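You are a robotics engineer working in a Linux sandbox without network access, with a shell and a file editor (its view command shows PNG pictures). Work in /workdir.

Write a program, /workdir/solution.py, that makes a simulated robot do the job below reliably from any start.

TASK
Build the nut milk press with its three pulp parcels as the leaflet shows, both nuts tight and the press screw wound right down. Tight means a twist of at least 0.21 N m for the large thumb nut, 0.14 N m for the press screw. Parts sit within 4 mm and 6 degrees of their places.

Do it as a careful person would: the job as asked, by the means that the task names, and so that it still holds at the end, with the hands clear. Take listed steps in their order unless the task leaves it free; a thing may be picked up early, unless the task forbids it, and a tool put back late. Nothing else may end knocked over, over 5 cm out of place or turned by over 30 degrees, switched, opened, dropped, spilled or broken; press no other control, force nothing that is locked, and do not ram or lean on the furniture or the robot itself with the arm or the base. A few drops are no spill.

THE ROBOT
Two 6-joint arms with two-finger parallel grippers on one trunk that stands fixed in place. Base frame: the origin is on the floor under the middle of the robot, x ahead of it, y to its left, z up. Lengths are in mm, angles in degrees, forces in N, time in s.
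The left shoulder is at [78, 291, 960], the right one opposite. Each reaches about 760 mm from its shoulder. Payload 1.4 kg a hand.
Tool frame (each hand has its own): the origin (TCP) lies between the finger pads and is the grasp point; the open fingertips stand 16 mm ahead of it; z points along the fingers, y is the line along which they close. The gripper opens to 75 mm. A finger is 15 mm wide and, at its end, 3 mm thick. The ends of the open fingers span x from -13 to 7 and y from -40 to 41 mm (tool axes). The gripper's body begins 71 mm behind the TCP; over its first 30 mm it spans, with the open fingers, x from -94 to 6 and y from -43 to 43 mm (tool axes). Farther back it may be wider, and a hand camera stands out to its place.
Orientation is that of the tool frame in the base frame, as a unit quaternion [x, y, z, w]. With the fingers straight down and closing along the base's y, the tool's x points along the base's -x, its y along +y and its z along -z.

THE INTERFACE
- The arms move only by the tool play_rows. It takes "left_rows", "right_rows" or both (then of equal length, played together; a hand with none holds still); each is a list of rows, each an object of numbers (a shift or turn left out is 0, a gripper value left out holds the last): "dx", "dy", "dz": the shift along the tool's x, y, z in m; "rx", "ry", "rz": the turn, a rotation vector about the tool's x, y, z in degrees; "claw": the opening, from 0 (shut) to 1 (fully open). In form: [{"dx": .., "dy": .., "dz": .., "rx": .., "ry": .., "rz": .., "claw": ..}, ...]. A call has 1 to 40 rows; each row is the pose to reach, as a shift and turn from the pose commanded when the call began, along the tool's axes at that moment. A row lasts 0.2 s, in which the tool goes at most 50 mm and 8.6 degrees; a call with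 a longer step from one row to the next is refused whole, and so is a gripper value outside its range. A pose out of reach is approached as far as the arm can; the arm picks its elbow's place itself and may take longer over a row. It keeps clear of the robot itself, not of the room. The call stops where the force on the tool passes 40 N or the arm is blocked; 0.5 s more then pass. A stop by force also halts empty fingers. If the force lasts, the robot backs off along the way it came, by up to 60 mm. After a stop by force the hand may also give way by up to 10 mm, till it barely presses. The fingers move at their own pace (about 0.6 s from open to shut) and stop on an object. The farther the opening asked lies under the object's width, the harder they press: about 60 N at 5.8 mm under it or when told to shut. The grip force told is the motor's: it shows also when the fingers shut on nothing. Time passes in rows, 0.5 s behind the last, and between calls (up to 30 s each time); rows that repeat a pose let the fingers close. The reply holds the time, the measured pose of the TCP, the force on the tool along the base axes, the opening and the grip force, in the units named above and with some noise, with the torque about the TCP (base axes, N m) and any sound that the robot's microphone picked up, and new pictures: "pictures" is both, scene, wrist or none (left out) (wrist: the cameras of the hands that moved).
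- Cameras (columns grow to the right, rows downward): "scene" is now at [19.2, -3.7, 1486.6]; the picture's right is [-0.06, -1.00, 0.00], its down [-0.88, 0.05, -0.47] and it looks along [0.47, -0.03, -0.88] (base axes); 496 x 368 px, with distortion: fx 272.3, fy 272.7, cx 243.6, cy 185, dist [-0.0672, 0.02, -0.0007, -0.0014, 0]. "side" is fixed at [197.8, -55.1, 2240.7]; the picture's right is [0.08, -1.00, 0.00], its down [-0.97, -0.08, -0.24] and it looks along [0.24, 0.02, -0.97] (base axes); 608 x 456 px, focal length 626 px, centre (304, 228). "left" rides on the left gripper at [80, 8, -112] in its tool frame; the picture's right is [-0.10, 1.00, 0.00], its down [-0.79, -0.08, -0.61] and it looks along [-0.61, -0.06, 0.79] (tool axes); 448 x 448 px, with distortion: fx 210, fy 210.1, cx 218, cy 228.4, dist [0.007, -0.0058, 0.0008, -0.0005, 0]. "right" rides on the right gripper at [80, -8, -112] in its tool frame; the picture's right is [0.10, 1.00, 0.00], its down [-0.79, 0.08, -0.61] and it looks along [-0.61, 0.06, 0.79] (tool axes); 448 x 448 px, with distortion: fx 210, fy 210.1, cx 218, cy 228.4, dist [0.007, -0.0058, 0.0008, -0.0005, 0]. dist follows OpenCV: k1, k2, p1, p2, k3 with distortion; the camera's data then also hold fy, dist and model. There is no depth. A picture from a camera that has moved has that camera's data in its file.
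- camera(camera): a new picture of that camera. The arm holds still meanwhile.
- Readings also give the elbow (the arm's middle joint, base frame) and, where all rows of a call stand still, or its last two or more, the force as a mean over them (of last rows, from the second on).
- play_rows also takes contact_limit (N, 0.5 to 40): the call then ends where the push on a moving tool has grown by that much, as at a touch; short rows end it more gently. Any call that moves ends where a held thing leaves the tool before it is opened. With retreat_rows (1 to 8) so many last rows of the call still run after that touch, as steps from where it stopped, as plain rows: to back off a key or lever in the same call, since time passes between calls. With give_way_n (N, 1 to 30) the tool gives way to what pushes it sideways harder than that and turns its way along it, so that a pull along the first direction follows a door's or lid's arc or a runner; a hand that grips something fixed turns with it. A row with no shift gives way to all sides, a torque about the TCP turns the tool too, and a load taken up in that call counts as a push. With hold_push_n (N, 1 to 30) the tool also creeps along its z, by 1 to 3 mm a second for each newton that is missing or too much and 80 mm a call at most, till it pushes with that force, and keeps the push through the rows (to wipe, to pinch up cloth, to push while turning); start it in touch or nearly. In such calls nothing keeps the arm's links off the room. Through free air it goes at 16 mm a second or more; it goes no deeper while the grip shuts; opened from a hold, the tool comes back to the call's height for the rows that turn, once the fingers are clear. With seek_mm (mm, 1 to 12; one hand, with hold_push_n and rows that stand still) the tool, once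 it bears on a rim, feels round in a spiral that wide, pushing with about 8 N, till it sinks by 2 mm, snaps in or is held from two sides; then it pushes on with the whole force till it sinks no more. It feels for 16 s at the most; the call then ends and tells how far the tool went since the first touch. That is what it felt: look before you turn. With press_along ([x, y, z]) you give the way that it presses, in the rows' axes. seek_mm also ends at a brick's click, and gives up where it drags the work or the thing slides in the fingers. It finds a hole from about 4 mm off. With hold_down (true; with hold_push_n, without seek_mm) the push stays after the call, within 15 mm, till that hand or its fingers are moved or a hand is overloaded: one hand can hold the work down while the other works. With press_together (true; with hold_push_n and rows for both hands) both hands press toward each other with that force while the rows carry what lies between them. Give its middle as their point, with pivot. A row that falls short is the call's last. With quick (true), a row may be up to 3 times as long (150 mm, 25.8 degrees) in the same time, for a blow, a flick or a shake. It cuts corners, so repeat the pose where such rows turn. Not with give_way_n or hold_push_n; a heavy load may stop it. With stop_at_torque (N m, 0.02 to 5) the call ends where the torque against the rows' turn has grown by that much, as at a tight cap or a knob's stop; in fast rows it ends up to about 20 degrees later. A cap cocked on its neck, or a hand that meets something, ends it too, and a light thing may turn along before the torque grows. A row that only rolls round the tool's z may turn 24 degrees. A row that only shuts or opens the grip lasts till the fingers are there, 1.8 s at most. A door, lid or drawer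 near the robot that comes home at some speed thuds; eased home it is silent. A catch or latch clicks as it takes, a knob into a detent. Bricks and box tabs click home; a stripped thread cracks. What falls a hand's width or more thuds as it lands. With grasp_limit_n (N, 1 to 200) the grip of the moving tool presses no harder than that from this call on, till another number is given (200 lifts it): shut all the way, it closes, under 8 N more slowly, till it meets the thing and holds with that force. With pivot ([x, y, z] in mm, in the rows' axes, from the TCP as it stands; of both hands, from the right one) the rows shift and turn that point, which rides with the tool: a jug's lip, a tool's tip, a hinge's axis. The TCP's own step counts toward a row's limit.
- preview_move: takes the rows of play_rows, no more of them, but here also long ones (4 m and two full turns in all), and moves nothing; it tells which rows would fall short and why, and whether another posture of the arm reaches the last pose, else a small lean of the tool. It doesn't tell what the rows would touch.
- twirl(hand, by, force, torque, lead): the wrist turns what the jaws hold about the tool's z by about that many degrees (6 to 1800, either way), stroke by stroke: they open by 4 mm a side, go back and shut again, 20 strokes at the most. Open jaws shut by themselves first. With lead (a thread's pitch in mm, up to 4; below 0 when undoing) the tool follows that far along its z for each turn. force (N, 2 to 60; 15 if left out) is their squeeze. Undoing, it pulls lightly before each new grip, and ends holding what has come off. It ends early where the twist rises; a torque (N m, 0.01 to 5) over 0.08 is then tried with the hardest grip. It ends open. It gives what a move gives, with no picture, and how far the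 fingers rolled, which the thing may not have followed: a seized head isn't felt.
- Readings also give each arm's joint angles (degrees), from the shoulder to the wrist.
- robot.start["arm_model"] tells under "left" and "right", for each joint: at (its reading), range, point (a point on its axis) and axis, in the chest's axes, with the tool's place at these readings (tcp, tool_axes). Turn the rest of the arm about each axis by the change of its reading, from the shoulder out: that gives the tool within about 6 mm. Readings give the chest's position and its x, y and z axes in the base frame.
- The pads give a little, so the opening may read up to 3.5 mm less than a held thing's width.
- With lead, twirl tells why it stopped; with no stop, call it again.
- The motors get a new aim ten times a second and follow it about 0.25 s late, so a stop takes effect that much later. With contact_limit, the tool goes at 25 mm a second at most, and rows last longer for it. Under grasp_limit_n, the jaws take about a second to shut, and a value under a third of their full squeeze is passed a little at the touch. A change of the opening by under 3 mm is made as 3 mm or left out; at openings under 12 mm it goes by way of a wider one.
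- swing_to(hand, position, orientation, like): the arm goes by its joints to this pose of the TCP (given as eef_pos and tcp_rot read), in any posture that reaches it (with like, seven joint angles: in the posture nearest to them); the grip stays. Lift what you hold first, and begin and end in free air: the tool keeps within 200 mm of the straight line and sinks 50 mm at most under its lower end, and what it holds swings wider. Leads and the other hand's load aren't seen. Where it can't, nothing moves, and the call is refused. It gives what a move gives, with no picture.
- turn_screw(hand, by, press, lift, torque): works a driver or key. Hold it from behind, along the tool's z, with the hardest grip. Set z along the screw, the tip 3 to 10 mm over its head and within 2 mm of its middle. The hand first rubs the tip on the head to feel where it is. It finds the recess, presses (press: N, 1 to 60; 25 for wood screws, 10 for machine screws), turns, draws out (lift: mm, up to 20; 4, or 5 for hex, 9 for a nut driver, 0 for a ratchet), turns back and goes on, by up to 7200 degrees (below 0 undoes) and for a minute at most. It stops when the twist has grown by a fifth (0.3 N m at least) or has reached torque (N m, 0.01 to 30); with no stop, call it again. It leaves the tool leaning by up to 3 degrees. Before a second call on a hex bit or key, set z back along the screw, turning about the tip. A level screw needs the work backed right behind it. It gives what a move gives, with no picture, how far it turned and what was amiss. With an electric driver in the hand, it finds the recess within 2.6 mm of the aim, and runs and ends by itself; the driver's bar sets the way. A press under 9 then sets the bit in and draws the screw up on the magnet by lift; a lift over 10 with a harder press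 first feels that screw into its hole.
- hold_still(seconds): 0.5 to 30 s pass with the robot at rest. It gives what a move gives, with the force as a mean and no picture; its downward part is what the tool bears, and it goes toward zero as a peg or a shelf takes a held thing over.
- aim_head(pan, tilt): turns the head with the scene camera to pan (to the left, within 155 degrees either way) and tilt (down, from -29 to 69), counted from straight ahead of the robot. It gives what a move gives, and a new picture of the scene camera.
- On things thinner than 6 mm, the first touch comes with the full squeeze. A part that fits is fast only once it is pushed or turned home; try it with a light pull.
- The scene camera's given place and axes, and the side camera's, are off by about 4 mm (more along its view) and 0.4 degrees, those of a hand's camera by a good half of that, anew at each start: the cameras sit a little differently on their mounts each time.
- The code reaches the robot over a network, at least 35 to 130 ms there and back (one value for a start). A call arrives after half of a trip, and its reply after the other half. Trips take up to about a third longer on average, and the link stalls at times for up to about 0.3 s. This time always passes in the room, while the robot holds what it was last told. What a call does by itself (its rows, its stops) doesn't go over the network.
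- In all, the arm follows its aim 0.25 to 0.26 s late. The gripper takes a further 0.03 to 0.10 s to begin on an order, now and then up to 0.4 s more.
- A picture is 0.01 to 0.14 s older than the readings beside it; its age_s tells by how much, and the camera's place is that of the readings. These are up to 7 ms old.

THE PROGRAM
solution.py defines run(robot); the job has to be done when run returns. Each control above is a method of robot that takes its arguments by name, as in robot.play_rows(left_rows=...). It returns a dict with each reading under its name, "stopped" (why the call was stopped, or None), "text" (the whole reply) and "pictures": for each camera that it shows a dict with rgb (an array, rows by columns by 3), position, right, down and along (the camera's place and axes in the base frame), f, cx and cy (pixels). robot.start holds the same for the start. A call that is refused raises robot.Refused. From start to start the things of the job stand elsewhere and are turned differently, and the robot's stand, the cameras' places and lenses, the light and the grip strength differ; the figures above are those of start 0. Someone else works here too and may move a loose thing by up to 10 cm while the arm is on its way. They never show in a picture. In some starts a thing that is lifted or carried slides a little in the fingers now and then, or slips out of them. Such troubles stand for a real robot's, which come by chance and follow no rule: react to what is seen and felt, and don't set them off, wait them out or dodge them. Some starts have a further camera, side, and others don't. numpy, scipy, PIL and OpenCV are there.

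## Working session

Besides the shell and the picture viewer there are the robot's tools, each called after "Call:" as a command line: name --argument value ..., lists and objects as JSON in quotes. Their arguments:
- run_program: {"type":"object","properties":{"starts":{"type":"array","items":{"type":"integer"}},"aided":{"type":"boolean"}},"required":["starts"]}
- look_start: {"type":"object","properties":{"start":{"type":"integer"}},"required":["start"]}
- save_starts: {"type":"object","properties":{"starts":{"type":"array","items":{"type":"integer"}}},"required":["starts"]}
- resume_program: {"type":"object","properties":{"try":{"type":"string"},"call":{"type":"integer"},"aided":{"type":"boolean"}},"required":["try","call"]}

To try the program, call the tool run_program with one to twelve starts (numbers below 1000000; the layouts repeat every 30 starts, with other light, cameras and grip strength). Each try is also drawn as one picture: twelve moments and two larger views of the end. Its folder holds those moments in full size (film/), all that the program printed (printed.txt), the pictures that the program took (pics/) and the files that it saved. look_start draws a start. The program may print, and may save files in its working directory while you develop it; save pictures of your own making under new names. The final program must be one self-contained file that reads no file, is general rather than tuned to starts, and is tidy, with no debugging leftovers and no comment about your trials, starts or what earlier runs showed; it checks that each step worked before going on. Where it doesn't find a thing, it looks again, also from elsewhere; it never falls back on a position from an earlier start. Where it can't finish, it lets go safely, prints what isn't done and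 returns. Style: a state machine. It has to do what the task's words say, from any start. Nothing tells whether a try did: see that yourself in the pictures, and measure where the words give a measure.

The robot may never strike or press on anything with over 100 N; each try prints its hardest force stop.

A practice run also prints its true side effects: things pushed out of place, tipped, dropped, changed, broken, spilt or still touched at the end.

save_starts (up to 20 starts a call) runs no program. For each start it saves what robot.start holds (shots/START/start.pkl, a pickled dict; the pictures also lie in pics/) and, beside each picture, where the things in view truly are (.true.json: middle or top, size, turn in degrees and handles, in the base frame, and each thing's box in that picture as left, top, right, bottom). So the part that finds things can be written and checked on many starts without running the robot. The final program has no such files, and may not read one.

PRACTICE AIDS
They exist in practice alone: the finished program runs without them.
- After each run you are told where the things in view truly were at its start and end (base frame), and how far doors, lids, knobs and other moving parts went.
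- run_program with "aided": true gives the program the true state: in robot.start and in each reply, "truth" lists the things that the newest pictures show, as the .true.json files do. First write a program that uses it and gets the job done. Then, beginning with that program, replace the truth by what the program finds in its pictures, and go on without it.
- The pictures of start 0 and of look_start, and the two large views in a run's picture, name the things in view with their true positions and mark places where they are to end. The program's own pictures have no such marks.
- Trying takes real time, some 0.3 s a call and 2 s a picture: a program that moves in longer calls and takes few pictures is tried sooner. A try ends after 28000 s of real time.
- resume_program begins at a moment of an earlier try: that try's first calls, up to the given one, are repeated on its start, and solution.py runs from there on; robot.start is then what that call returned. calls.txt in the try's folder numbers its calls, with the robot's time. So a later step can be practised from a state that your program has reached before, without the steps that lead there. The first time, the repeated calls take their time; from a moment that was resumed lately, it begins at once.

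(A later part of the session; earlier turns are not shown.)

```bash
cd /workdir && cat src/f_arm.py src/g_plan.py
```

```text
# ------------------------------------------------------------------ moving an arm

class Trouble(Exception):
    """A step didn't work; it may be tried again."""


class Arm:
    """Drives one arm by its joints, making up for their friction and for the errors of their readings."""
    # Errors: the arm's foot, the joints' zeros, their give under load, the tool, and what is left at the present pose.
    PRIOR = np.array([9, 9, 3, 0.5, 0.6, 0.7, 1, 1, 1, 2.8, 2.8, 2.8, 0.01, 0.1, 0.12, 0.3, 0.3, 0.3,
                      1.2, 1.2, 2, 0.4, 0.4, 0.4, 0.8, 0.8, 0.8, 0.25, 0.25, 0.25])
    PULSE_GAIN = np.array([1.0, 1.2, 1.3, 0.7, 0.7, 0.6])
    # Points of the hand, and how far each keeps from the robot's stand and from the column of the arm's first joint.
    HAND = np.array([(80, 0, -112, 44, 90), (0, 45, 0, 38, 90), (0, -45, 0, 38, 90), (-20, 45, -50, 52, 105),
                     (-20, -45, -50, 52, 105), (-44, 0, -166, 75, 125), (-44, 0, -240, 75, 125)], float)
    STAND = np.array([90.0, 122, -125])

    def __init__(self, robot, world, name):
        self.robot, self.world, self.name = robot, world, name
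        self.side = 1 if name == 'left' else -1
        self.root = np.array([60.0, 300.0 * self.side, 960.0])
        self.mount, self.calibrated = camera_mount(self.side), False
        self.errors, self.slots = np.zeros(len(self.PRIOR)), world.allot(self.PRIOR)
        self.errors[15:17] = 0.67
        self.both = [self]
        self.friction, self.sag = FRICTION.copy(), SAG.copy()
        self.threshold = np.tile(1.5 * FRICTION, (2, 1))
        self.held, self.grasp, self.q = None, None, np.zeros(6)
        self.adrift = False            # it was stopped, so the motors' aim is only roughly known
        self.shunned = []              # tool poses at which something went wrong
        self.read(robot.start)
        self.aim, self.last_seen_from = self.q.copy(), self.q.copy()

    def station(self, reach, heading, height, tilt=0.0, roll=0.0):
        """A tool pose given from the arm's foot; heading and roll count outward."""
        heading *= self.side
        return tool(np.r_[self.root[:2] + reach * rot('z', heading)[:2, 0], height], heading, tilt, roll * self.side)

    def read(self, reply):
        r = reply[self.name + '_joint angles']
        q = np.array([-self.side * r[0], r[1], r[3], r[4], self.side * (r[5] - 90), -self.side * r[6]])
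        J = np.radians(jacobian(self.root, q)[:3] * 1000)
        miss = reply[self.name + '_eef_pos'] - forward(self.root, q)[:3, 3]
        q += J.T @ np.linalg.solve(J @ J.T + 4 * np.eye(3), miss)
        self.q = np.clip(self.q, q - PLAY, q + PLAY)
        self.opening, self.squeeze = reply[self.name + '_opening'], reply[self.name + '_gripper_force']
        self.reply = reply

    # -- the true pose

    def true_pose(self, q, errors=None):
        e = self.errors if errors is None else errors
        T, points, axes = chain(self.root, q)
        centres = np.array([(points[1] + points[2]) / 2, (points[2] + points[3]) / 2, points[4], apply(T, np.array([-44, 0, -90.0]))])
        weights = np.array([0.0137, 0.0098, 0.0069, 0.0069]) * (np.arange(6)[:, None] < (2, 3, 5, 6))
        levers = weights @ centres - weights.sum(1)[:, None] * points
        load = levers[:, 0] * axes[:, 1] - levers[:, 1] * axes[:, 0]
        bent = forward(np.zeros(3), q + e[6:12] + e[12:18] * load)
        return shifted(twist(e[:6]) @ bent @ twist(e[18:24] + e[24:]), self.root)

    def camera_derivatives(self, q):
        back = inv(self.true_pose(q) @ self.mount)
        return np.array([untwist(back @ self.true_pose(q, self.errors + 0.01 * unit) @ self.mount) * 100
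                         for unit in np.eye(len(self.errors))]).T

    def age_errors(self, q):
        """What the error model left over at the last picture holds the less, the farther the arm has gone since."""
        keep = 0.9 * np.exp(-np.linalg.norm(q - self.last_seen_from) / 40)
        self.last_seen_from = q
        local, cov = slice(self.slots.stop - 6, self.slots.stop), self.world.cov
        self.errors[-6:] *= keep
        cov[local] *= keep
        cov[:, local] *= keep
        cov[local, local] += np.diag(self.PRIOR[-6:] ** 2 * (1 - keep ** 2))

    def doubt(self):
        """Allows for a tool that is farther off than the error model can explain."""
        local = slice(self.slots.stop - 6, self.slots.stop)
        self.world.cov[local, local] += np.diag(self.PRIOR[-6:] ** 2 * 12)

    @property
    def pose(self):
        return self.true_pose(self.q)

    def solve(self, T, margin=0.0, rounds=2):
        """The readings at which the tool truly is at T; None if it can't get there."""
        q = inverse(self.root, T)
        for share in (0.02, 0.05):
            if q is None:
                q = inverse(self.root, shifted(T, share * (self.root - T[:3, 3])))
        if not within_limits(q, -8):
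            return None
        for _ in range(rounds):
            q = inverse(self.root, T @ inv(self.true_pose(q)) @ forward(self.root, q))
            if q is None:
                return None
        return q if within_limits(q, margin) and self.spares_body(T) else None

    def spares_body(self, T):
        points = (apply(T, self.HAND[:, :3]) - self.root) * (1, self.side, 1)
        stand, column = np.maximum(points - self.STAND, 0), np.c_[points[:, :2], np.maximum(points[:, 2] - 40, 0)]
        return (np.linalg.norm([stand, column], axis=2).T > self.HAND[:, 3:]).all()

    def reachable(self, T):
        """The pose T; if that lies just beyond the arm's reach, it is leant outward and drawn in a little."""
        outward, across = rot('z', bearing(T[:3, 3] - self.root))[:, :2].T
        poses = (pose(twist(np.r_[0, 0, 0, -across * min(slack, 4)])[:3, :3] @ T[:3, :3], T[:3, 3] - outward * max(slack - 4, 0))
                 for slack in (0, 1, 2, 3, 4, 8, 12, 16, 20))
        return next((U for U in poses if self.solve(U) is not None), T)

    # -- rows

    def rows(self, aims, claw=None):
        back = inv(forward(self.root, self.aim))
        rows = []
        for aim in aims:
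            step = untwist(back @ forward(self.root, aim)) * (0.001, 0.001, 0.001, 1, 1, 1)
            rows.append(dict(zip(('dx', 'dy', 'dz', 'rx', 'ry', 'rz'), step.tolist())))
            if claw is not None:
                rows[-1]['claw'] = float(np.clip(claw / 75, 0, 1))
        return rows

    def send(self, aims, claw=None, **options):
        """Gives the motors these aims, one for each row."""
        steps, last = [], self.aim
        for aim in np.clip(aims, JOINT_LOW - (1.5, 1.5, 8, 1.5, 1.5, 1.5), JOINT_HIGH + 1.1):
            distance, angle = gap(forward(self.root, last), forward(self.root, aim))
            n = int(max(distance / 46, angle / 8)) + 1
            steps += [last + (aim - last) * (i + 1) / n for i in range(n)]
            last = aim
        for i in range(0, len(steps), 40):
            part = steps[i:i + 40]
            self.read(self.robot.play_rows(**{self.name + '_rows': self.rows(part, claw)}, **options))
            self.aim = part[-1]
            if self.reply['stopped'] or any('out of reach' in key for key in self.reply):
                self.aim, self.adrift, why = self.q.copy(), True, self.reply['stopped']
                if not why:
                    self.jump(self.q)
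                raise Trouble(f'the {self.name} arm was stopped: {why or "out of reach"}')

    def jump(self, q):
        """Goes to q in free air by an absolute command, after which the motors' aim is known."""
        T = forward(self.root, q)
        self.read(self.robot.swing_to(hand=self.name, position=T[:3, 3].tolist(), orientation=quaternion(T[:3, :3]).tolist()))
        self.aim, self.adrift = q.copy(), False

    def push(self, force, q=None):
        """How much further the aims must lie for the tool to exert this force (N, room axes)."""
        return jacobian(self.root, self.q if q is None else q)[:3].T @ force / STIFFNESS

    def balance(self, q):
        """The aims that hold the arm and its load at q without leaning on the friction."""
        return q + self.sag + (self.push((0, 0, PARTS[self.held.kind].weight), q) if self.held else 0)

    def lead(self, goals):
        """Aims that make the joints pass through the goals in spite of their friction, and each joint's last way."""
        at, aim, way, aims = self.q, self.aim, np.zeros(6), []
        for goal in goals:
            moves = np.abs(goal - at) > STILL + PLAY
            way = np.where(moves, np.sign(goal - at), way)
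            aim = np.where(moves, self.balance(goal) + way * self.friction, aim)
            at = np.where(moves, goal, at)
            aims.append(aim)
        return aims, way

    def follow(self, goals, claw=None, free=False, **options):
        """Passes through the goals. Where it ends in free air, what it misses by refines friction and sag."""
        aims, way = self.lead(goals)
        travelled = np.abs(goals[-1] - goals[max(0, len(goals) - 6)]) > 1
        self.send(aims + aims[-1:], claw, **options)
        if free:
            miss = np.clip(goals[-1] - self.q, -0.8, 0.8) * travelled
            self.sag += 0.12 * miss
            self.friction = np.clip(self.friction + 0.12 * miss * way, 0.5 * FRICTION, 1.7 * FRICTION)

    def relax(self, claw=None, rows=1, **options):
        """Puts every aim in the middle of its joint's friction, so that nothing creeps or presses."""
        self.send([self.balance(self.q)] * rows, claw, **options)

    def grip(self, opening, **options):
        """Moves the fingers alone and waits for them."""
        self.send([self.aim], opening, **options)
        for _ in range(4):
            before = self.opening
            self.send([self.aim])
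            if abs(self.opening - before) < 0.5:
                break

    def pulse(self, change):
        """Moves joints by less than they slip when pulled steadily."""
        before, middle, way = self.q, self.balance(self.q), (change > 0).astype(int)
        moves = np.abs(change) > STILL
        size = moves * np.sign(change) * (self.threshold[way, range(6)] + np.abs(change) / self.PULSE_GAIN)
        self.send([middle + size, middle + moves * change])
        missing = np.clip((change - (self.q - before)) * np.sign(change), -0.5, 0.3) / self.PULSE_GAIN
        self.threshold[way, range(6)] += 0.6 * moves * missing
        self.threshold = np.clip(self.threshold, FRICTION, 2.5 * FRICTION)

    def trim(self, T, tolerance):
        """Works the tool into the pose T by pulses, sparing the three large joints, which tend to overshoot."""
        goal, J = self.solve(T), jacobian(self.root, self.q) * np.repeat([np.radians(1000), 1.2], 3)[:, None]
        misses = []
        for _ in range(4):
            misses.append(gap(self.pose, T)[0])
            if goal is None or gap(self.pose, T)[0] < tolerance:
                break
            miss, choices = J @ (goal - self.q), []
            for swing, lift, bend in np.ndindex(2, 2, 2):
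                change = np.linalg.lstsq(J * (swing, lift, bend, 1, 1, 1), miss, rcond=None)[0]
                choices.append((np.linalg.norm(J @ change - miss) + 0.5 * swing + 0.7 * (lift + bend + lift * bend), change))
            self.pulse(min(choices, key=lambda choice: choice[0])[1])
        trace('     trim', np.array(misses), gap(self.pose, T)[0])

    def pace(self, corners, speed=1.0):
        """Rows along straight stretches of joint space, easing out at the end."""
        dense = [corners[0]]
        for a, b in zip(corners, corners[1:]):
            n = int(np.abs(b - a).max() / 4) + 1
            dense += [a + (b - a) * (i + 1) / n for i in range(n)]
        poses = [forward(self.root, q) for q in dense]
        times = np.cumsum([0] + [max(np.max(np.divide(gap(A, B), (40, 7))), 1e-6) / speed for A, B in zip(poses, poses[1:])])
        n = int(times[-1]) + 2
        share = np.r_[0.4, np.ones(n - 2), 0.5, 0.15]
        moments = np.cumsum(share) / share.sum() * times[-1]
        return list(np.array([np.interp(moments, times, column) for column in np.array(dense).T]).T)

    def line(self, T, speed=0.4):
        """Rows along the straight line from the tool's pose to T."""
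        start = self.pose
        n = int(np.max(np.divide(gap(start, T), (10, 3)))) + 1
        corners = [self.solve(between(start, T, (i + 1) / n)) for i in range(n)]
        if any(q is None for q in corners):
            raise Trouble(f'the {self.name} arm does not reach along a line')
        return self.pace([self.q] + corners, speed)

    # -- looking

    def view(self):
        """A new picture of the hand's camera."""
        view = View(self.robot.camera(camera=self.name)['pictures'][self.name])
        view.q, view.opening = self.q, self.opening
        return view

    def take_in(self, view):
        pieces = [piece - (0, 0, 1) for piece in finger_pieces(view.opening)] + [box_corners(box) + (0, 0, 4) for box in PALM]
        view.blank([apply(inv(self.mount), piece) for piece in pieces], 2)
        self.world.observe(view, self, view.q)
        return view

    def look(self):
        return self.take_in(self.view())

    def find_mount(self, views):
        """Finds the camera's place on the hand from the open fingers, which are the same in all these views."""
        view = views[0]
        shared = view.smooth
        view.smooth = np.median([each.smooth for each in views], axis=0).astype(np.float32)
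        prior, shift = np.diag([2.0, 2.0, 4, 0.15, 0.15, 0.15]) ** 2, np.zeros(6)
        for spread in (None, 2, 1.5, 1.2, 1, 0.8, 0.8):
            view.T = camera_mount(self.side) @ twist(shift)
            edges = Edges(view, finger_outline(view.opening), np.eye(4), masked=False)
            uv, moves, _ = edges.linearise(inv(view.T))
            if spread is None:
                shift = best_shift(view, uv, edges.normals, moves, prior)
            else:
                offsets, trust = edges.match(uv, spread)
                shift = np.linalg.solve(np.linalg.inv(prior) + moves.T @ (moves * trust[:, None]),
                                        moves.T @ (trust * (offsets + moves @ shift)))
        self.mount, self.calibrated, view.smooth = camera_mount(self.side) @ twist(shift), True, shared


# ------------------------------------------------------------------ keeping clear, and choosing grasps

class Hold:
    """A way to pinch a part: at (x, y), the jaws moving across the given directions, the tips down to low."""

    def __init__(self, x, y, directions, width, low, high, cost=0.0, final=True):
        self.x, self.y, self.directions, self.width, self.low, self.high = x, y, directions, width, low, high
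        self.cost, self.final = cost, final        # final: good enough for setting it on the press


class Part:
    def __init__(self, weight, squeeze, holds):
        self.weight, self.squeeze, self.holds = weight, squeeze, holds


def along(places, width, low, high):
    return [Hold(x, 0, [0], width, low, high, abs(x) / 2, abs(x) <= 40) for x in sorted({*places, *np.negative(places)})]


def around(width, low, high):
    return [Hold(0, 0, [0], width, low, high)]


PARTS = {
    'cup': Part(0.4, 20, around(55, 20, 36)),
    'sieve': Part(0.4, 20, around(57, 13, 24)),
    'pan': Part(1.5, 200, [Hold(0, -67, [90, 270], 20, 1, 11)]
                + [Hold(x, y, [90, 270], 2, 4, 17, 30, False) for x in (-69, 69) for y in (-30, 0, 30)]
                + [Hold(x, y, [0, 180], 2, 4, 17, 30, False) for x in (-40, 40) for y in (-47, 47)]),
    'short rack': Part(0.4, 200, along([0, 15, 22, 30, 50], 56, 2, 10)),
    'parcel': Part(0.6, 5, along([0, 10, 18, 25], 52, 2.5, 16)),
    'rack': Part(0.5, 200, along([0, 10, 20, 35, 60, 85], 56, 0.5, 8)),
    'board': Part(1.0, 200, along([0, 10, 20, 35, 60, 85], 56, 1, 11)),
    'block': Part(0.2, 30, around(36, 7, 16)),
    'bar': Part(1.5, 200, along([0, 20, 40, 70], 34, 2, 14)),
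    'collar': Part(0.2, 30, around(22, 1, 8)),
    'nut': Part(0.5, 30, around(30, 5.5, 15)),
    'screw': Part(0.5, 30, around(43, 39, 53)),
}
TILTS = (0, 8, -8, 15, -15, 22, -22, 30, -30, 38, 45, 50, 55)


class Grasp:
    """The tool's pose in a part's frame, leaning about the line along which the jaws close."""

    def __init__(self, hold, direction, tilt):
        self.hold, self.tilt = hold, tilt
        self.opening = min(72, hold.width + 22)
        self.cost = hold.cost + abs(tilt) / 3 + (tilt / 10) ** 2
        R = tool((0, 0, 0), direction, tilt)[:3, :3]
        pad = R @ (-1.5, 0, 16 - (hold.high - hold.low) / 2)
        lowest = min((R @ (x, 0, 16))[2] for x in FINGER[0, 1:3])
        self.T = pose(R, (hold.x - pad[0], hold.y - pad[1], hold.low - lowest))

    def as_held(self, thing):
        grasp = copy(self)
        grasp.T = inv(thing.T)
        return grasp


GRASPS = {kind: sorted((Grasp(hold, direction, tilt) for hold in part.holds for direction in hold.directions for tilt in TILTS),
                       key=lambda grasp: grasp.cost) for kind, part in PARTS.items()}


def turns(kind, T):
    """The poses that look the same as T."""
    return [T @ flat(0, 0, 0, yaw) for yaw in np.arange(0, 360, SHAPES[kind].period or 15)]


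def grid_in(box, step):
    axes = [np.linspace(low, high, int((high - low) / step) + 2) for low, high in box]
    points = np.array(np.meshgrid(*axes)).reshape(3, -1).T
    return points[((points == box[:, 0]) | (points == box[:, 1])).any(1)]


def finger_points():
    points = []
    for z in np.r_[16:-20:-3, -20:-68:-6]:
        x0, x1, thick = (np.interp(-z, -FINGER[:, 0], column) for column in FINGER[:, 1:].T)
        points += [(x, y, z) for x in np.linspace(x0, x1, int((x1 - x0) / 7) + 2) for y in np.linspace(0, thick, int(thick / 12) + 2)]
    return np.array(points)


# Room to keep beside and under the fingers, the hand and the axis of the arm.
TIGHT = (2, -1), (4, 3), (36, 34)
EASY = (2, -1), (12, 8), (36, 34)
NARROW = (4, 6), (4, 5), (36, 34)
ROOMY = (12, 14), (14, 14), (46, 46)


class Obstacles:
    """Height maps of the scene, widened by several margins."""
    CELL, CORNER, CELLS = 2.0, np.array([-300.0, -1000.0]), (700, 1050)
    FINGER = finger_points()
    CAMERA = grid_in(np.array([[-12, 12], [-12, 12], [-22, 2]], float), 11)
    PALM = np.vstack([grid_in(PALM[0], 10), grid_in(np.array([[-10, 70], [-8, 8], [-130, -118]], float), 10)])

    def __init__(self, world, without=(), extra=()):
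        self.wall = world.wall
        self.prisms = [(box_corners([(-300, 135), (-450, 450), (0,)])[:, :2], 895.0),
                       (box_corners([(-300, 1100), (self.wall, 1100), (0,)])[:, :2], 2000.0)]
        self.prisms += [(outline, TABLE + 330) for outline in world.leaflet]
        for shape, T in [(thing.shape, thing.T) for thing in world.known if not thing.arm and thing not in without] + list(extra):
            self.prisms += [(corners[:, :2], corners[:, 2].max()) for corners in shape.pieces(T)]
        self.prisms.sort(key=lambda prism: prism[1])
        self.maps = {}

    def heights(self, points, margin):
        if margin not in self.maps:
            heights = self.maps[margin] = np.full(self.CELLS, TABLE, np.float32)
            for outline, top in self.prisms:
                hull = cv2.convexHull(np.round((outline - self.CORNER)[:, ::-1] / self.CELL * 16).astype(np.int32))
                cv2.fillConvexPoly(heights, hull, float(top), shift=4)
                cv2.polylines(heights, [hull], True, float(top), max(1, int(2 * margin / self.CELL)), shift=4)
        i = np.clip(np.round((points[:, :2] - self.CORNER) / self.CELL), 0, np.subtract(self.CELLS, 1)).astype(int)
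        return self.maps[margin][i[:, 0], i[:, 1]]

    def above(self, points, margin, clearance):
        return (points[:, 2] >= self.heights(points, margin) + clearance).all()

    def allow(self, arm, q, opening, margins=TIGHT, load=None, T=None):
        """Whether fingers, hand, forearm and load are clear at q."""
        T = arm.true_pose(q) if T is None else T
        half = self.FINGER + (0, opening / 2, 0)
        if not self.above(apply(T, np.vstack([half, half * (1, -1, 1)])), *margins[0]) or not arm.spares_body(T):
            return False
        if not self.above(apply(T, np.vstack([self.PALM, apply(arm.mount, self.CAMERA)])), *margins[1]):
            return False
        if load and not self.above(apply(T @ load.T, load.shape.surface), *margins[0]):
            return False
        _, points, axes = chain(arm.root, q)
        balls = [points[2] + (points[3] - points[2]) * share for share in np.linspace(0, 1, 8)]
        balls += [points[4], points[4] - 58 * axes[4], apply(T, np.array([-44, 0, -128.0]))]
        return points[3:, 1].max() < self.wall - 95 and self.above(np.array(balls), *margins[2])


def strain(q):
    """A cost that grows near the joints' limits."""
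    return np.sum(np.maximum(0, (5, 5, 20, 8, 12, 16) - room_of(q)) ** 2) / 20 + abs(q[5]) / 30 + abs(q[4]) / 10


def best_pose(arm, obstacles, grasp, places, rise, snug=False):
    """The cost and the best of these poses of a part at which the arm can hold it so and lift it straight up."""
    found = []
    for T in places:
        q = inverse(arm.root, T @ grasp.T)
        if within_limits(q, -3):
            failures = sum(np.all(np.less(gap(raised(T @ grasp.T, rise), U), (40, 10))) for U in arm.shunned)
            found.append((strain(q) + 12 * failures, failures, T))
    opening, best = grasp.hold.width + 10 if snug else grasp.opening, None
    for _, failures, T in sorted(found, key=lambda each: each[0]):
        q, high = (arm.solve(raised(T @ grasp.T, height), 1.5, rounds=1) for height in (0, rise))
        if q is not None and high is not None:
            cost = max(strain(q), strain(high) / 2) + 12 * failures
            if obstacles.allow(arm, q, opening, EASY, T=T @ grasp.T):
                return cost, T
            if not best and obstacles.allow(arm, q, opening, T=T @ grasp.T):
                best = cost + 25, T
    return best


def route(arm, obstacles, goal, opening):
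    """Corners in joint space that lead to the goal: up from both ends, swung and drawn in as far as needed, and across."""
    tucked = inverse(arm.root, tool(arm.root + (290, 0, 85), 0, 12))

    def passable(a, b):
        n = int(np.max(np.abs(b - a) / (2, 2, 3, 5, 6, 8))) + 1
        return all(obstacles.allow(arm, a + (b - a) * i / n, opening, margins, arm.held) for i in range(n + 1))

    def exits(q):
        climb, found = [q], []
        while len(climb) < 13 and (top := arm.solve(raised(arm.true_pose(q), 20 * len(climb)), rounds=1)) is not None:
            climb.append(top)
        for n in sorted({*range(0, len(climb), 2), len(climb) - 1}):
            for swing in swings:
                path = climb[:n + 1] + [climb[n] + (swing, 0, 0, 0, 0, 0)]
                inner = last = climb[n]
                for share in (0, 0.3, 0.6, 1):
                    last, inner = inner, path[-1] + share * (tucked - path[-1]) * (0, 1, 1, 1, 1, 0)
                    if not passable(last, inner):
                        break
                    found.append((20 * n + 300 * share + 10 * abs(swing), path + [inner]))
        return found

    for margins, swings in ((ROOMY, [0]), (ROOMY, [-12, 0, 12]), (NARROW, [-12, 0, 12])):
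        if passable(arm.q, goal):
            return [arm.q, goal]
        outs, backs = exits(arm.q), exits(goal)
        for _, out, back in sorted(((a + b, out, back) for a, out in outs for b, back in backs), key=lambda pair: pair[0]):
            if passable(out[-1], back[-1]):
                return out + back[::-1]
    raise Trouble(f'no way for the {arm.name} arm')


def options(arm, obstacles, grasps, places, rise, snug=False, most=None):
    """The cheapest of these grasps with which the arm holds a part at one of the places, as {grasp: (cost, place)}."""
    found = {}
    if min(np.linalg.norm(T[:2, 3] - arm.root[:2]) for T in places) < 790:
        for grasp in grasps:
            best = best_pose(arm, obstacles, grasp, places, rise, snug)
            if best:
                found[grasp] = (grasp.cost + best[0], best[1])
                if len(found) == most:
                    break
    return dict(sorted(found.items(), key=lambda item: item[1][0]))


def covered(outlines):
    """The cells of the chart that lie within these convex outlines."""
    mask = np.zeros(Chart.CELLS, np.uint8)
    for outline in outlines:
        cv2.fillConvexPoly(mask, np.int32((outline - Chart.CORNER)[:, ::-1] / Chart.CELL * 16), 1, shift=4)
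    return mask > 0


def distances(free):
    return cv2.distanceTransform(np.uint8(free), cv2.DIST_L2, 5) * Chart.CELL


class Floor:
    """How far each spot of the table is from the nearest thing, kept outline or edge."""

    def __init__(self, world, without=(), kept=()):
        outlines = [thing.shape.footprint(thing.T) for thing in world.things if not thing.arm and thing not in without]
        self.room = distances(np.pad(world.table & ~covered(outlines + list(kept)), 1))[1:-1, 1:-1]

    def spots(self, kind):
        """Free places for a part, and the least and the mean room round each."""
        shape = SHAPES[kind]
        xy = np.mgrid[200:760:14, -420:860:14].reshape(2, -1).T
        xy = xy[self.room[Chart.cell(xy)] > shape.size[:2].min() / 2 + 14]
        places = np.array([flat(x, y, TABLE, yaw) for x, y in xy for yaw in range(0, int(shape.period) or 1, 15)]).reshape(-1, 4, 4)
        outline = shape.outline
        points = np.einsum('nij,kj->nki', places[:, :2, :2], np.c_[outline.real, outline.imag]) + places[:, None, :2, 3]
        room = self.room[Chart.cell(points.reshape(-1, 2))].reshape(len(places), len(outline))
        free = room.min(1) > 17
        return places[free], room[free].min(1), room[free].mean(1)
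```

```bash
cd /workdir && cat dev/sitbench.py dev/harness.py dev/mk.py dev/sims.sh dev/tr.sh
```

```text
"""python dev/sitbench.py RUN steps...: replays the check pictures."""
exec(open('/workdir/dev/load.py').read())
out=[]; LAST=[]
def trace(*a):
    if 'lies' in a[0]: LAST[:]=a
for d in sorted(glob.glob(f'/workdir/runs/{sys.argv[1]}*')):
    r=Run(d.split('/')[-1])
    for i,(c0,state,data) in enumerate(r.points):
        if state!='check' or c0+2 not in r.looked: continue
        J=r.job(i)
        if str(J.done) not in sys.argv[2:]: continue
        c=c0+2; arm=J.left; arm.relax=lambda *a,**k:None; p=r.calls[c][2]['pictures']['left']
        v=View(dict(p,rgb=cv2.imdecode(p['rgb'],1))); v.q,v.opening=r.looked[c][2:4]; arm.q=v.q; arm.view=lambda:v
        try: ok=J.sits()
        except Trouble: ok=None
        t=true_on_seat(r,c,J.step); t=t+(0,.6,0,0,0) if t is not None else np.zeros(5); f=LAST[8] and None
        est=(LAST[7] if LAST[-1] else LAST[3])[:2]
        odd=not ok or LAST[-1] or np.hypot(*t[:2])>3 or np.hypot(*(est-t[:2]))>1.8 or abs(t[2])>2
        out.append((J.done,est-t[:2]))
        if odd: print(J.done,d[-3:],c,ok,'level',np.round(LAST[1:3],2),LAST[3].round(1),'free',np.round(LAST[5:7],2),LAST[7].round(1),round(LAST[8],1),'F' if LAST[-1] else '','true',t.round(1))
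for k in sorted({o[0] for o in out}):
    e=np.array([o[1] for o in out if o[0]==k]); print(k,len(e),np.median(e,0),e.std(0))


# ---- development harness
import sys, pickle, time, traceback, io, zlib, base64
np.set_printoptions(precision=1, suppress=True, linewidth=220)
class Logged:
    def __init__(s, robot, calls=0):
        s._r = robot; s.log = [('start', {}, robot.start)]; s.start = robot.start; s.Refused = robot.Refused; s.calls = calls; s.clock = 0
    def __getattr__(s, name):
        f = getattr(s._r, name)
        def call(**kw):
            s.calls += 1
            rep = f(**kw); s.clock = rep.get('clock', s.clock)
            odd = {k: v for k, v in rep.items() if k not in s.start and k not in ('text', 'pictures', 'stopped') and 'mean' not in k and 'allow a' not in k and k != 'taken'}
            if odd and OUT is not sys.stdout: print('     ~', s.calls, str(odd)[:260], file=OUT)
            s.log.append((name, kw, dict(rep, pictures={c: dict(p, rgb=cv2.imencode('.png', p['rgb'])[1]) for c, p in (rep.get('pictures') or {}).items()}), s.calls)); return rep
        return call
class Saver(pickle.Pickler):
    def persistent_id(s, o):
        if isinstance(o, Logged) or (isinstance(o, type) and o.__name__ == "R"): return ('robot',)
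        if isinstance(o, Shape): return ('shape', [k for k, v in SHAPES.items() if v is o][0])
        if isinstance(o, Grasp): return [('grasp', k, g.hold.x, g.hold.y, g.T.round(1).tolist()) for k, v in GRASPS.items() for g in v if g is o][0]
        if isinstance(o, type) and globals().get(o.__name__) is o: return ('class', o.__name__)
class Loader(pickle.Unpickler):
    def persistent_load(s, p):
        if p[0] == 'robot': return s.robot
        if p[0] == 'shape': return SHAPES[p[1]]
        if p[0] == 'class': return globals()[p[1]]
        return min(GRASPS[p[1]], key=lambda g: np.abs((g.T - p[4]) * [30, 30, 30, 1]).sum())
def dump(job):
    f = io.BytesIO(); replies = [a.reply for a in job.arms]
    for a in job.arms: a.reply = {k: v for k, v in a.reply.items() if k != 'pictures'}
    Saver(f).dump(job); return zlib.compress(f.getvalue())
def undump(data, robot):
    l = Loader(io.BytesIO(zlib.decompress(data))); l.robot = robot; return l.load()
POINTS, LOOKED, ROBOT, OUT = [], [], None, sys.stdout
def note(*words):
    print(f'<{ROBOT.calls}>' if ROBOT else '', *words, flush=True)
    if OUT is not sys.stdout: print(*words, file=OUT)
def trace(*words):
    if callable(words[0]):
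        job = words[0].__self__
        if ROBOT: POINTS.append((job.robot.calls, words[0].__name__, dump(job)))
        words = (f'[{len(POINTS) - 1}] {words[0].__name__} step {job.done}' + (f' call {job.robot.calls} t {job.robot.clock:.0f} real {time.time() - T0:.0f}' if ROBOT else ''),)
    print(*[f'{w:.2f}' if isinstance(w, (float, np.floating)) else w for w in words], flush=True, file=OUT)
T0 = time.time()
_take_in = Arm.take_in
def take_in(arm, view):
    _take_in(arm, view)
    if ROBOT: LOOKED.append((view.call, arm.name, view.q, view.opening, view.T, arm.mount, [(t.kind, t.place, t.quality, bool(t.arm), t.fitted) for t in arm.world.known]))
    return view
Arm.take_in = take_in
_view, _send, SENT = Arm.view, Arm.send, {}
def view_(arm):
    view = _view(arm); view.call = ROBOT.calls; return view
def send_(arm, aims, *a, **k):
    try: _send(arm, aims, *a, **k)
    finally: SENT[ROBOT.calls] = (arm.name, np.array(aims), arm.q, arm.pose, arm.held and arm.held.place, sys._getframe(1).f_code.co_name + '<' + sys._getframe(2).f_code.co_name)
Arm.view, Arm.send = view_, send_
RESUME = None
def main(job, state): job.run(state)
def run(robot):
    global ROBOT, T0, OUT
    OUT = open('trace.txt', 'w')
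    T0 = time.time(); R = ROBOT = Logged(robot, RESUME[0] if RESUME else 0)
    try:
        if RESUME:
            job = undump(base64.b64decode(RESUME[2]), R); state = getattr(job, RESUME[1])
            for step, new in zip(job.steps, leaflet()): step.__dict__.update({k: v for k, v in new.__dict__.items() if k != 'thing'})
        else: job = Job(R); state = job.wake
        main(job, state)
    except Exception: traceback.print_exc(limit=-2)
    print('END', job.done); OUT.close()
    pickle.dump(dict(log=R.log, points=POINTS, looked=LOOKED, sent=SENT), open('log.pkl', 'wb'))
"""python dev/mk.py [RUN POINT] [extra.py]"""
import sys,glob,pickle,base64,py_compile
args=sys.argv[1:]; extra=[a for a in args if a.endswith('.py')]; args=[a for a in args if a not in extra]
s=''.join(open(f).read() for f in sorted(glob.glob('/workdir/src/*.py'))+['/workdir/dev/harness.py']+extra)
if args:
    d=glob.glob(f'/workdir/runs/{args[0]}*')[0]; calls,state,data=pickle.load(open(d+'/log.pkl','rb'))['points'][int(args[1])]
    s+=f'\nRESUME = {(calls,args[2] if len(args)>2 else state,base64.b64encode(data).decode())!r}\n'; print('resume',d.split('/')[-1],'call',calls,state)
open('/workdir/solution.py','w').write(s); py_compile.compile('/workdir/solution.py',doraise=True)
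cd /workdir; export OMP_NUM_THREADS=1 OPENBLAS_NUM_THREADS=1
(python dev/sim.py $1 > w/sim1.txt 2>&1 & python dev/sim.py $2 > w/sim2.txt 2>&1; wait); grep -h -E "RESULT|TROUBLE|Error" w/sim[12].txt
# tr.sh RUN FROM TO : the trace between two points
awk -v a="[$2]" -v b="[$3]" '$1==a{p=1} $1==b{p=0} p' /workdir/runs/$1*/trace.txt | grep -v -E "${4:-^zzz}" | cut -c1-${5:-170}
```

```bash
cd /workdir && export OMP_NUM_THREADS=1 OPENBLAS_NUM_THREADS=1 && (python dev/sitbench.py 021 10 > w/sb1.txt 2>&1 & python dev/sitbench.py 021 4 6 8 > w/sb2.txt 2>&1; wait); cat w/sb1.txt w/sb2.txt | cut -c1-190; grep -n "parcel\|block\|board" src/c_shapes.py
```

```text
10 102 932 False level [0.83 0.72] [ 0.2 -2.1] free [0.85 0.79] [ 0.3 -4.   4.2] 1.2 F true [ 0.8 -2.1  0.5  0.   0. ]
10 105 880 False level [0.77 0.61] [ 0.4 -2.7] free [0.84 0.74] [ 0.4 -2.2  3.7] 5.7 F true [-0.3 -2.3  0.5  0.   0. ]
10 105 938 False level [0.77 0.69] [-0.7 -3.4] free [0.85 0.79] [-0.4 -3.   7.2] 7.3 F true [-1.2 -2.3  0.5  0.   0. ]
10 105 978 False level [0.74 0.66] [-0.2 -2.8] free [0.85 0.79] [ 1.4 -2.9  6.6] 8.1 F true [-0.3 -2.3  0.5  0.   0. ]
10 105 1017 False level [0.76 0.59] [ 0.2 -2.7] free [0.84 0.77] [ 2.2 -2.   4.5] 10.3 F true [-0.3 -2.3  0.5  0.   0. ]
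10 108 845 False level [0.75 0.63] [-0.6 -2.3] free [0.8  0.69] [ 0.3 -5.   6.6] 3.7 F true [ 0.2 -1.5  0.5  0.   0. ]
10 111 880 False level [0.78 0.62] [0.5 1.8] free [0.84 0.76] [-1.8  3.2  5.4] 8.7 F true [0.3 2.7 0.5 0.  0. ]
10 111 918 False level [0.75 0.63] [0.7 2.2] free [0.85 0.8 ] [0.3 1.5 5.8] 7.5 F true [0.3 2.7 0.5 0.  0. ]
10 112 915 False level [0.8  0.63] [-0.4 -2.6] free [0.85 0.75] [-0.7 -5.8  4.8] 1.0 F true [-0.5 -2.1  0.5  0.   0. ]
10 113 876 False level [0.78 0.62] [ 0.5 -2. ] free [0.84 0.76] [ 1.2 -4.8  7.1] 1.2 F true [ 0.5 -2.1  0.5  0.   0. ]
10 10 [ 0.34 -0.94] [1.16 1.48]
4 102 634 True level [0.81 0.64] [ 1.6 -0.3] free [0.84 0.75] [ 2.7 -0.5  1.2] 2.9 F true [ 4.2 -0.7  0.  -1.   0. ]
6 102 722 True level [0.8  0.69] [ 3.6 -0.6] free [0.83 0.77] [ 6.  -1.   3.1] 1.5  true [ 4.2 -0.7  0.   0.   0. ]
8 102 827 False level [0.78 0.56] [ 0.6 -0.8] free [0.83 0.74] [ 2.4 -1.   3.3] 3.7 F true [ 2.  -1.3  0.   0.   0. ]
4 105 556 True level [0.82 0.66] [ 1.2 -0.5] free [0.84 0.79] [ 1.5 -1.   2.9] 0.9 F true [ 2.9 -0.5  0.  -1.   0. ]
6 105 658 False level [0.78 0.58] [ 1. -1.] free [0.83 0.75] [ 3.2 -0.7  4. ] 4.4 F true [ 1.8 -1.5  0.   0.   0. ]
8 105 783 True level [0.77 0.54] [-1.2 -0.6] free [0.79 0.69] [ 3.5 -0.8  3. ] 0.8 F true [-0.1 -0.3  0.   0.   0. ]
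4 108 485 False level [0.76 0.59] [-0.1  0.5] free [0.79 0.71] [-0.4  0.1  4.5] 5.2 F true [ 2.5  0.7  0.  -1.   0. ]
6 108 587 False level [0.79 0.55] [ 0.2 -0.4] free [0.83 0.76] [-4.8 -0.2  3.4] 0.9 F true [-0.2 -0.1  0.   0.   0. ]
8 108 688 False level [0.74 0.47] [-2.3  0.1] free [0.83 0.77] [-5.3  0.4  3.7] 0.3 F true [-1.1  0.4  0.  -1.   0. ]
4 109 588 False level [0.77 0.65] [3.  3.5] free [0.82 0.73] [1.9 3.4 1.5] 2.9  true [ 3.5  3.5  0.  -1.   0. ]
4 111 540 False level [0.82 0.64] [0.5 0.8] free [0.84 0.79] [-0.7  1.2  3.1] 0.9 F true [-2.2  1.3  0.   0.   0. ]
6 111 657 True level [0.78 0.51] [2.2 0.6] free [0.85 0.78] [1.7 0.4 2.6] 3.2 F true [ 2.   1.2  0.  -1.   0. ]
8 111 771 False level [0.8  0.53] [-0.1 -0.2] free [0.83 0.79] [ 4.8 -0.6  3.7] 0.7 F true [ 1.7  0.2  0.  -1.   0. ]
4 112 525 True level [0.82 0.69] [-0.1  0.5] free [0.84 0.75] [0.8 0.2 2.3] 0.7  true [ 1.9  0.6  0.  -1.   0. ]
8 112 755 False level [0.8  0.63] [ 0.8 -0.5] free [0.84 0.75] [ 4.3 -1.   6.9] 6.4 F true [ 1.8 -0.4  0.  -1.   0. ]
8 112 795 False level [0.76 0.54] [-0.2  2.2] free [0.83 0.7 ] [1.5 2.4 5.6] 5.4 F true [0.2 2.9 0.  1.  0. ]
4 113 477 False level [0.8  0.63] [2.9 0.5] free [0.84 0.77] [4.2 0.2 2.1] 3.2 F true [ 5.3 -0.4  0.  -1.   0. ]
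6 113 622 False level [0.78 0.64] [6.8 1.2] free [0.84 0.75] [6.  1.1 1.8] 3.5 F true [7.1 0.9 0.  0.  0. ]
8 113 758 False level [0.8  0.61] [-0.9  0. ] free [0.82 0.74] [ 4.1 -0.9  4.6] 1.1 F true [ 1.2  0.   0.  -1.   0. ]
4 7 [-1.41 -0.07] [1.27 0.38]
6 7 [-0.95  0.12] [1.68 0.5 ]
8 7 [ 2.57 -0.51] [2.51 0.41]
146:    board = Shape().box(0, 226, 56, 0, 11.5).tube(0, 0, 20.5, 23.3, 11.5, 16, foot=False)
151:        board.circle(x, 0, 11.5, 8.4)
172:        'base': base, 'pan': pan, 'rack': rack, 'short rack': short, 'board': board, 'bar': bar, 'screw': screw, 'cup': cup,
173:        'parcel': Shape(skin=2).cushion(98.2, 50.6, 16, 4.2),
174:        'block': Shape(0).tube(0, 0, 0, 17.6, 0, 16),
```

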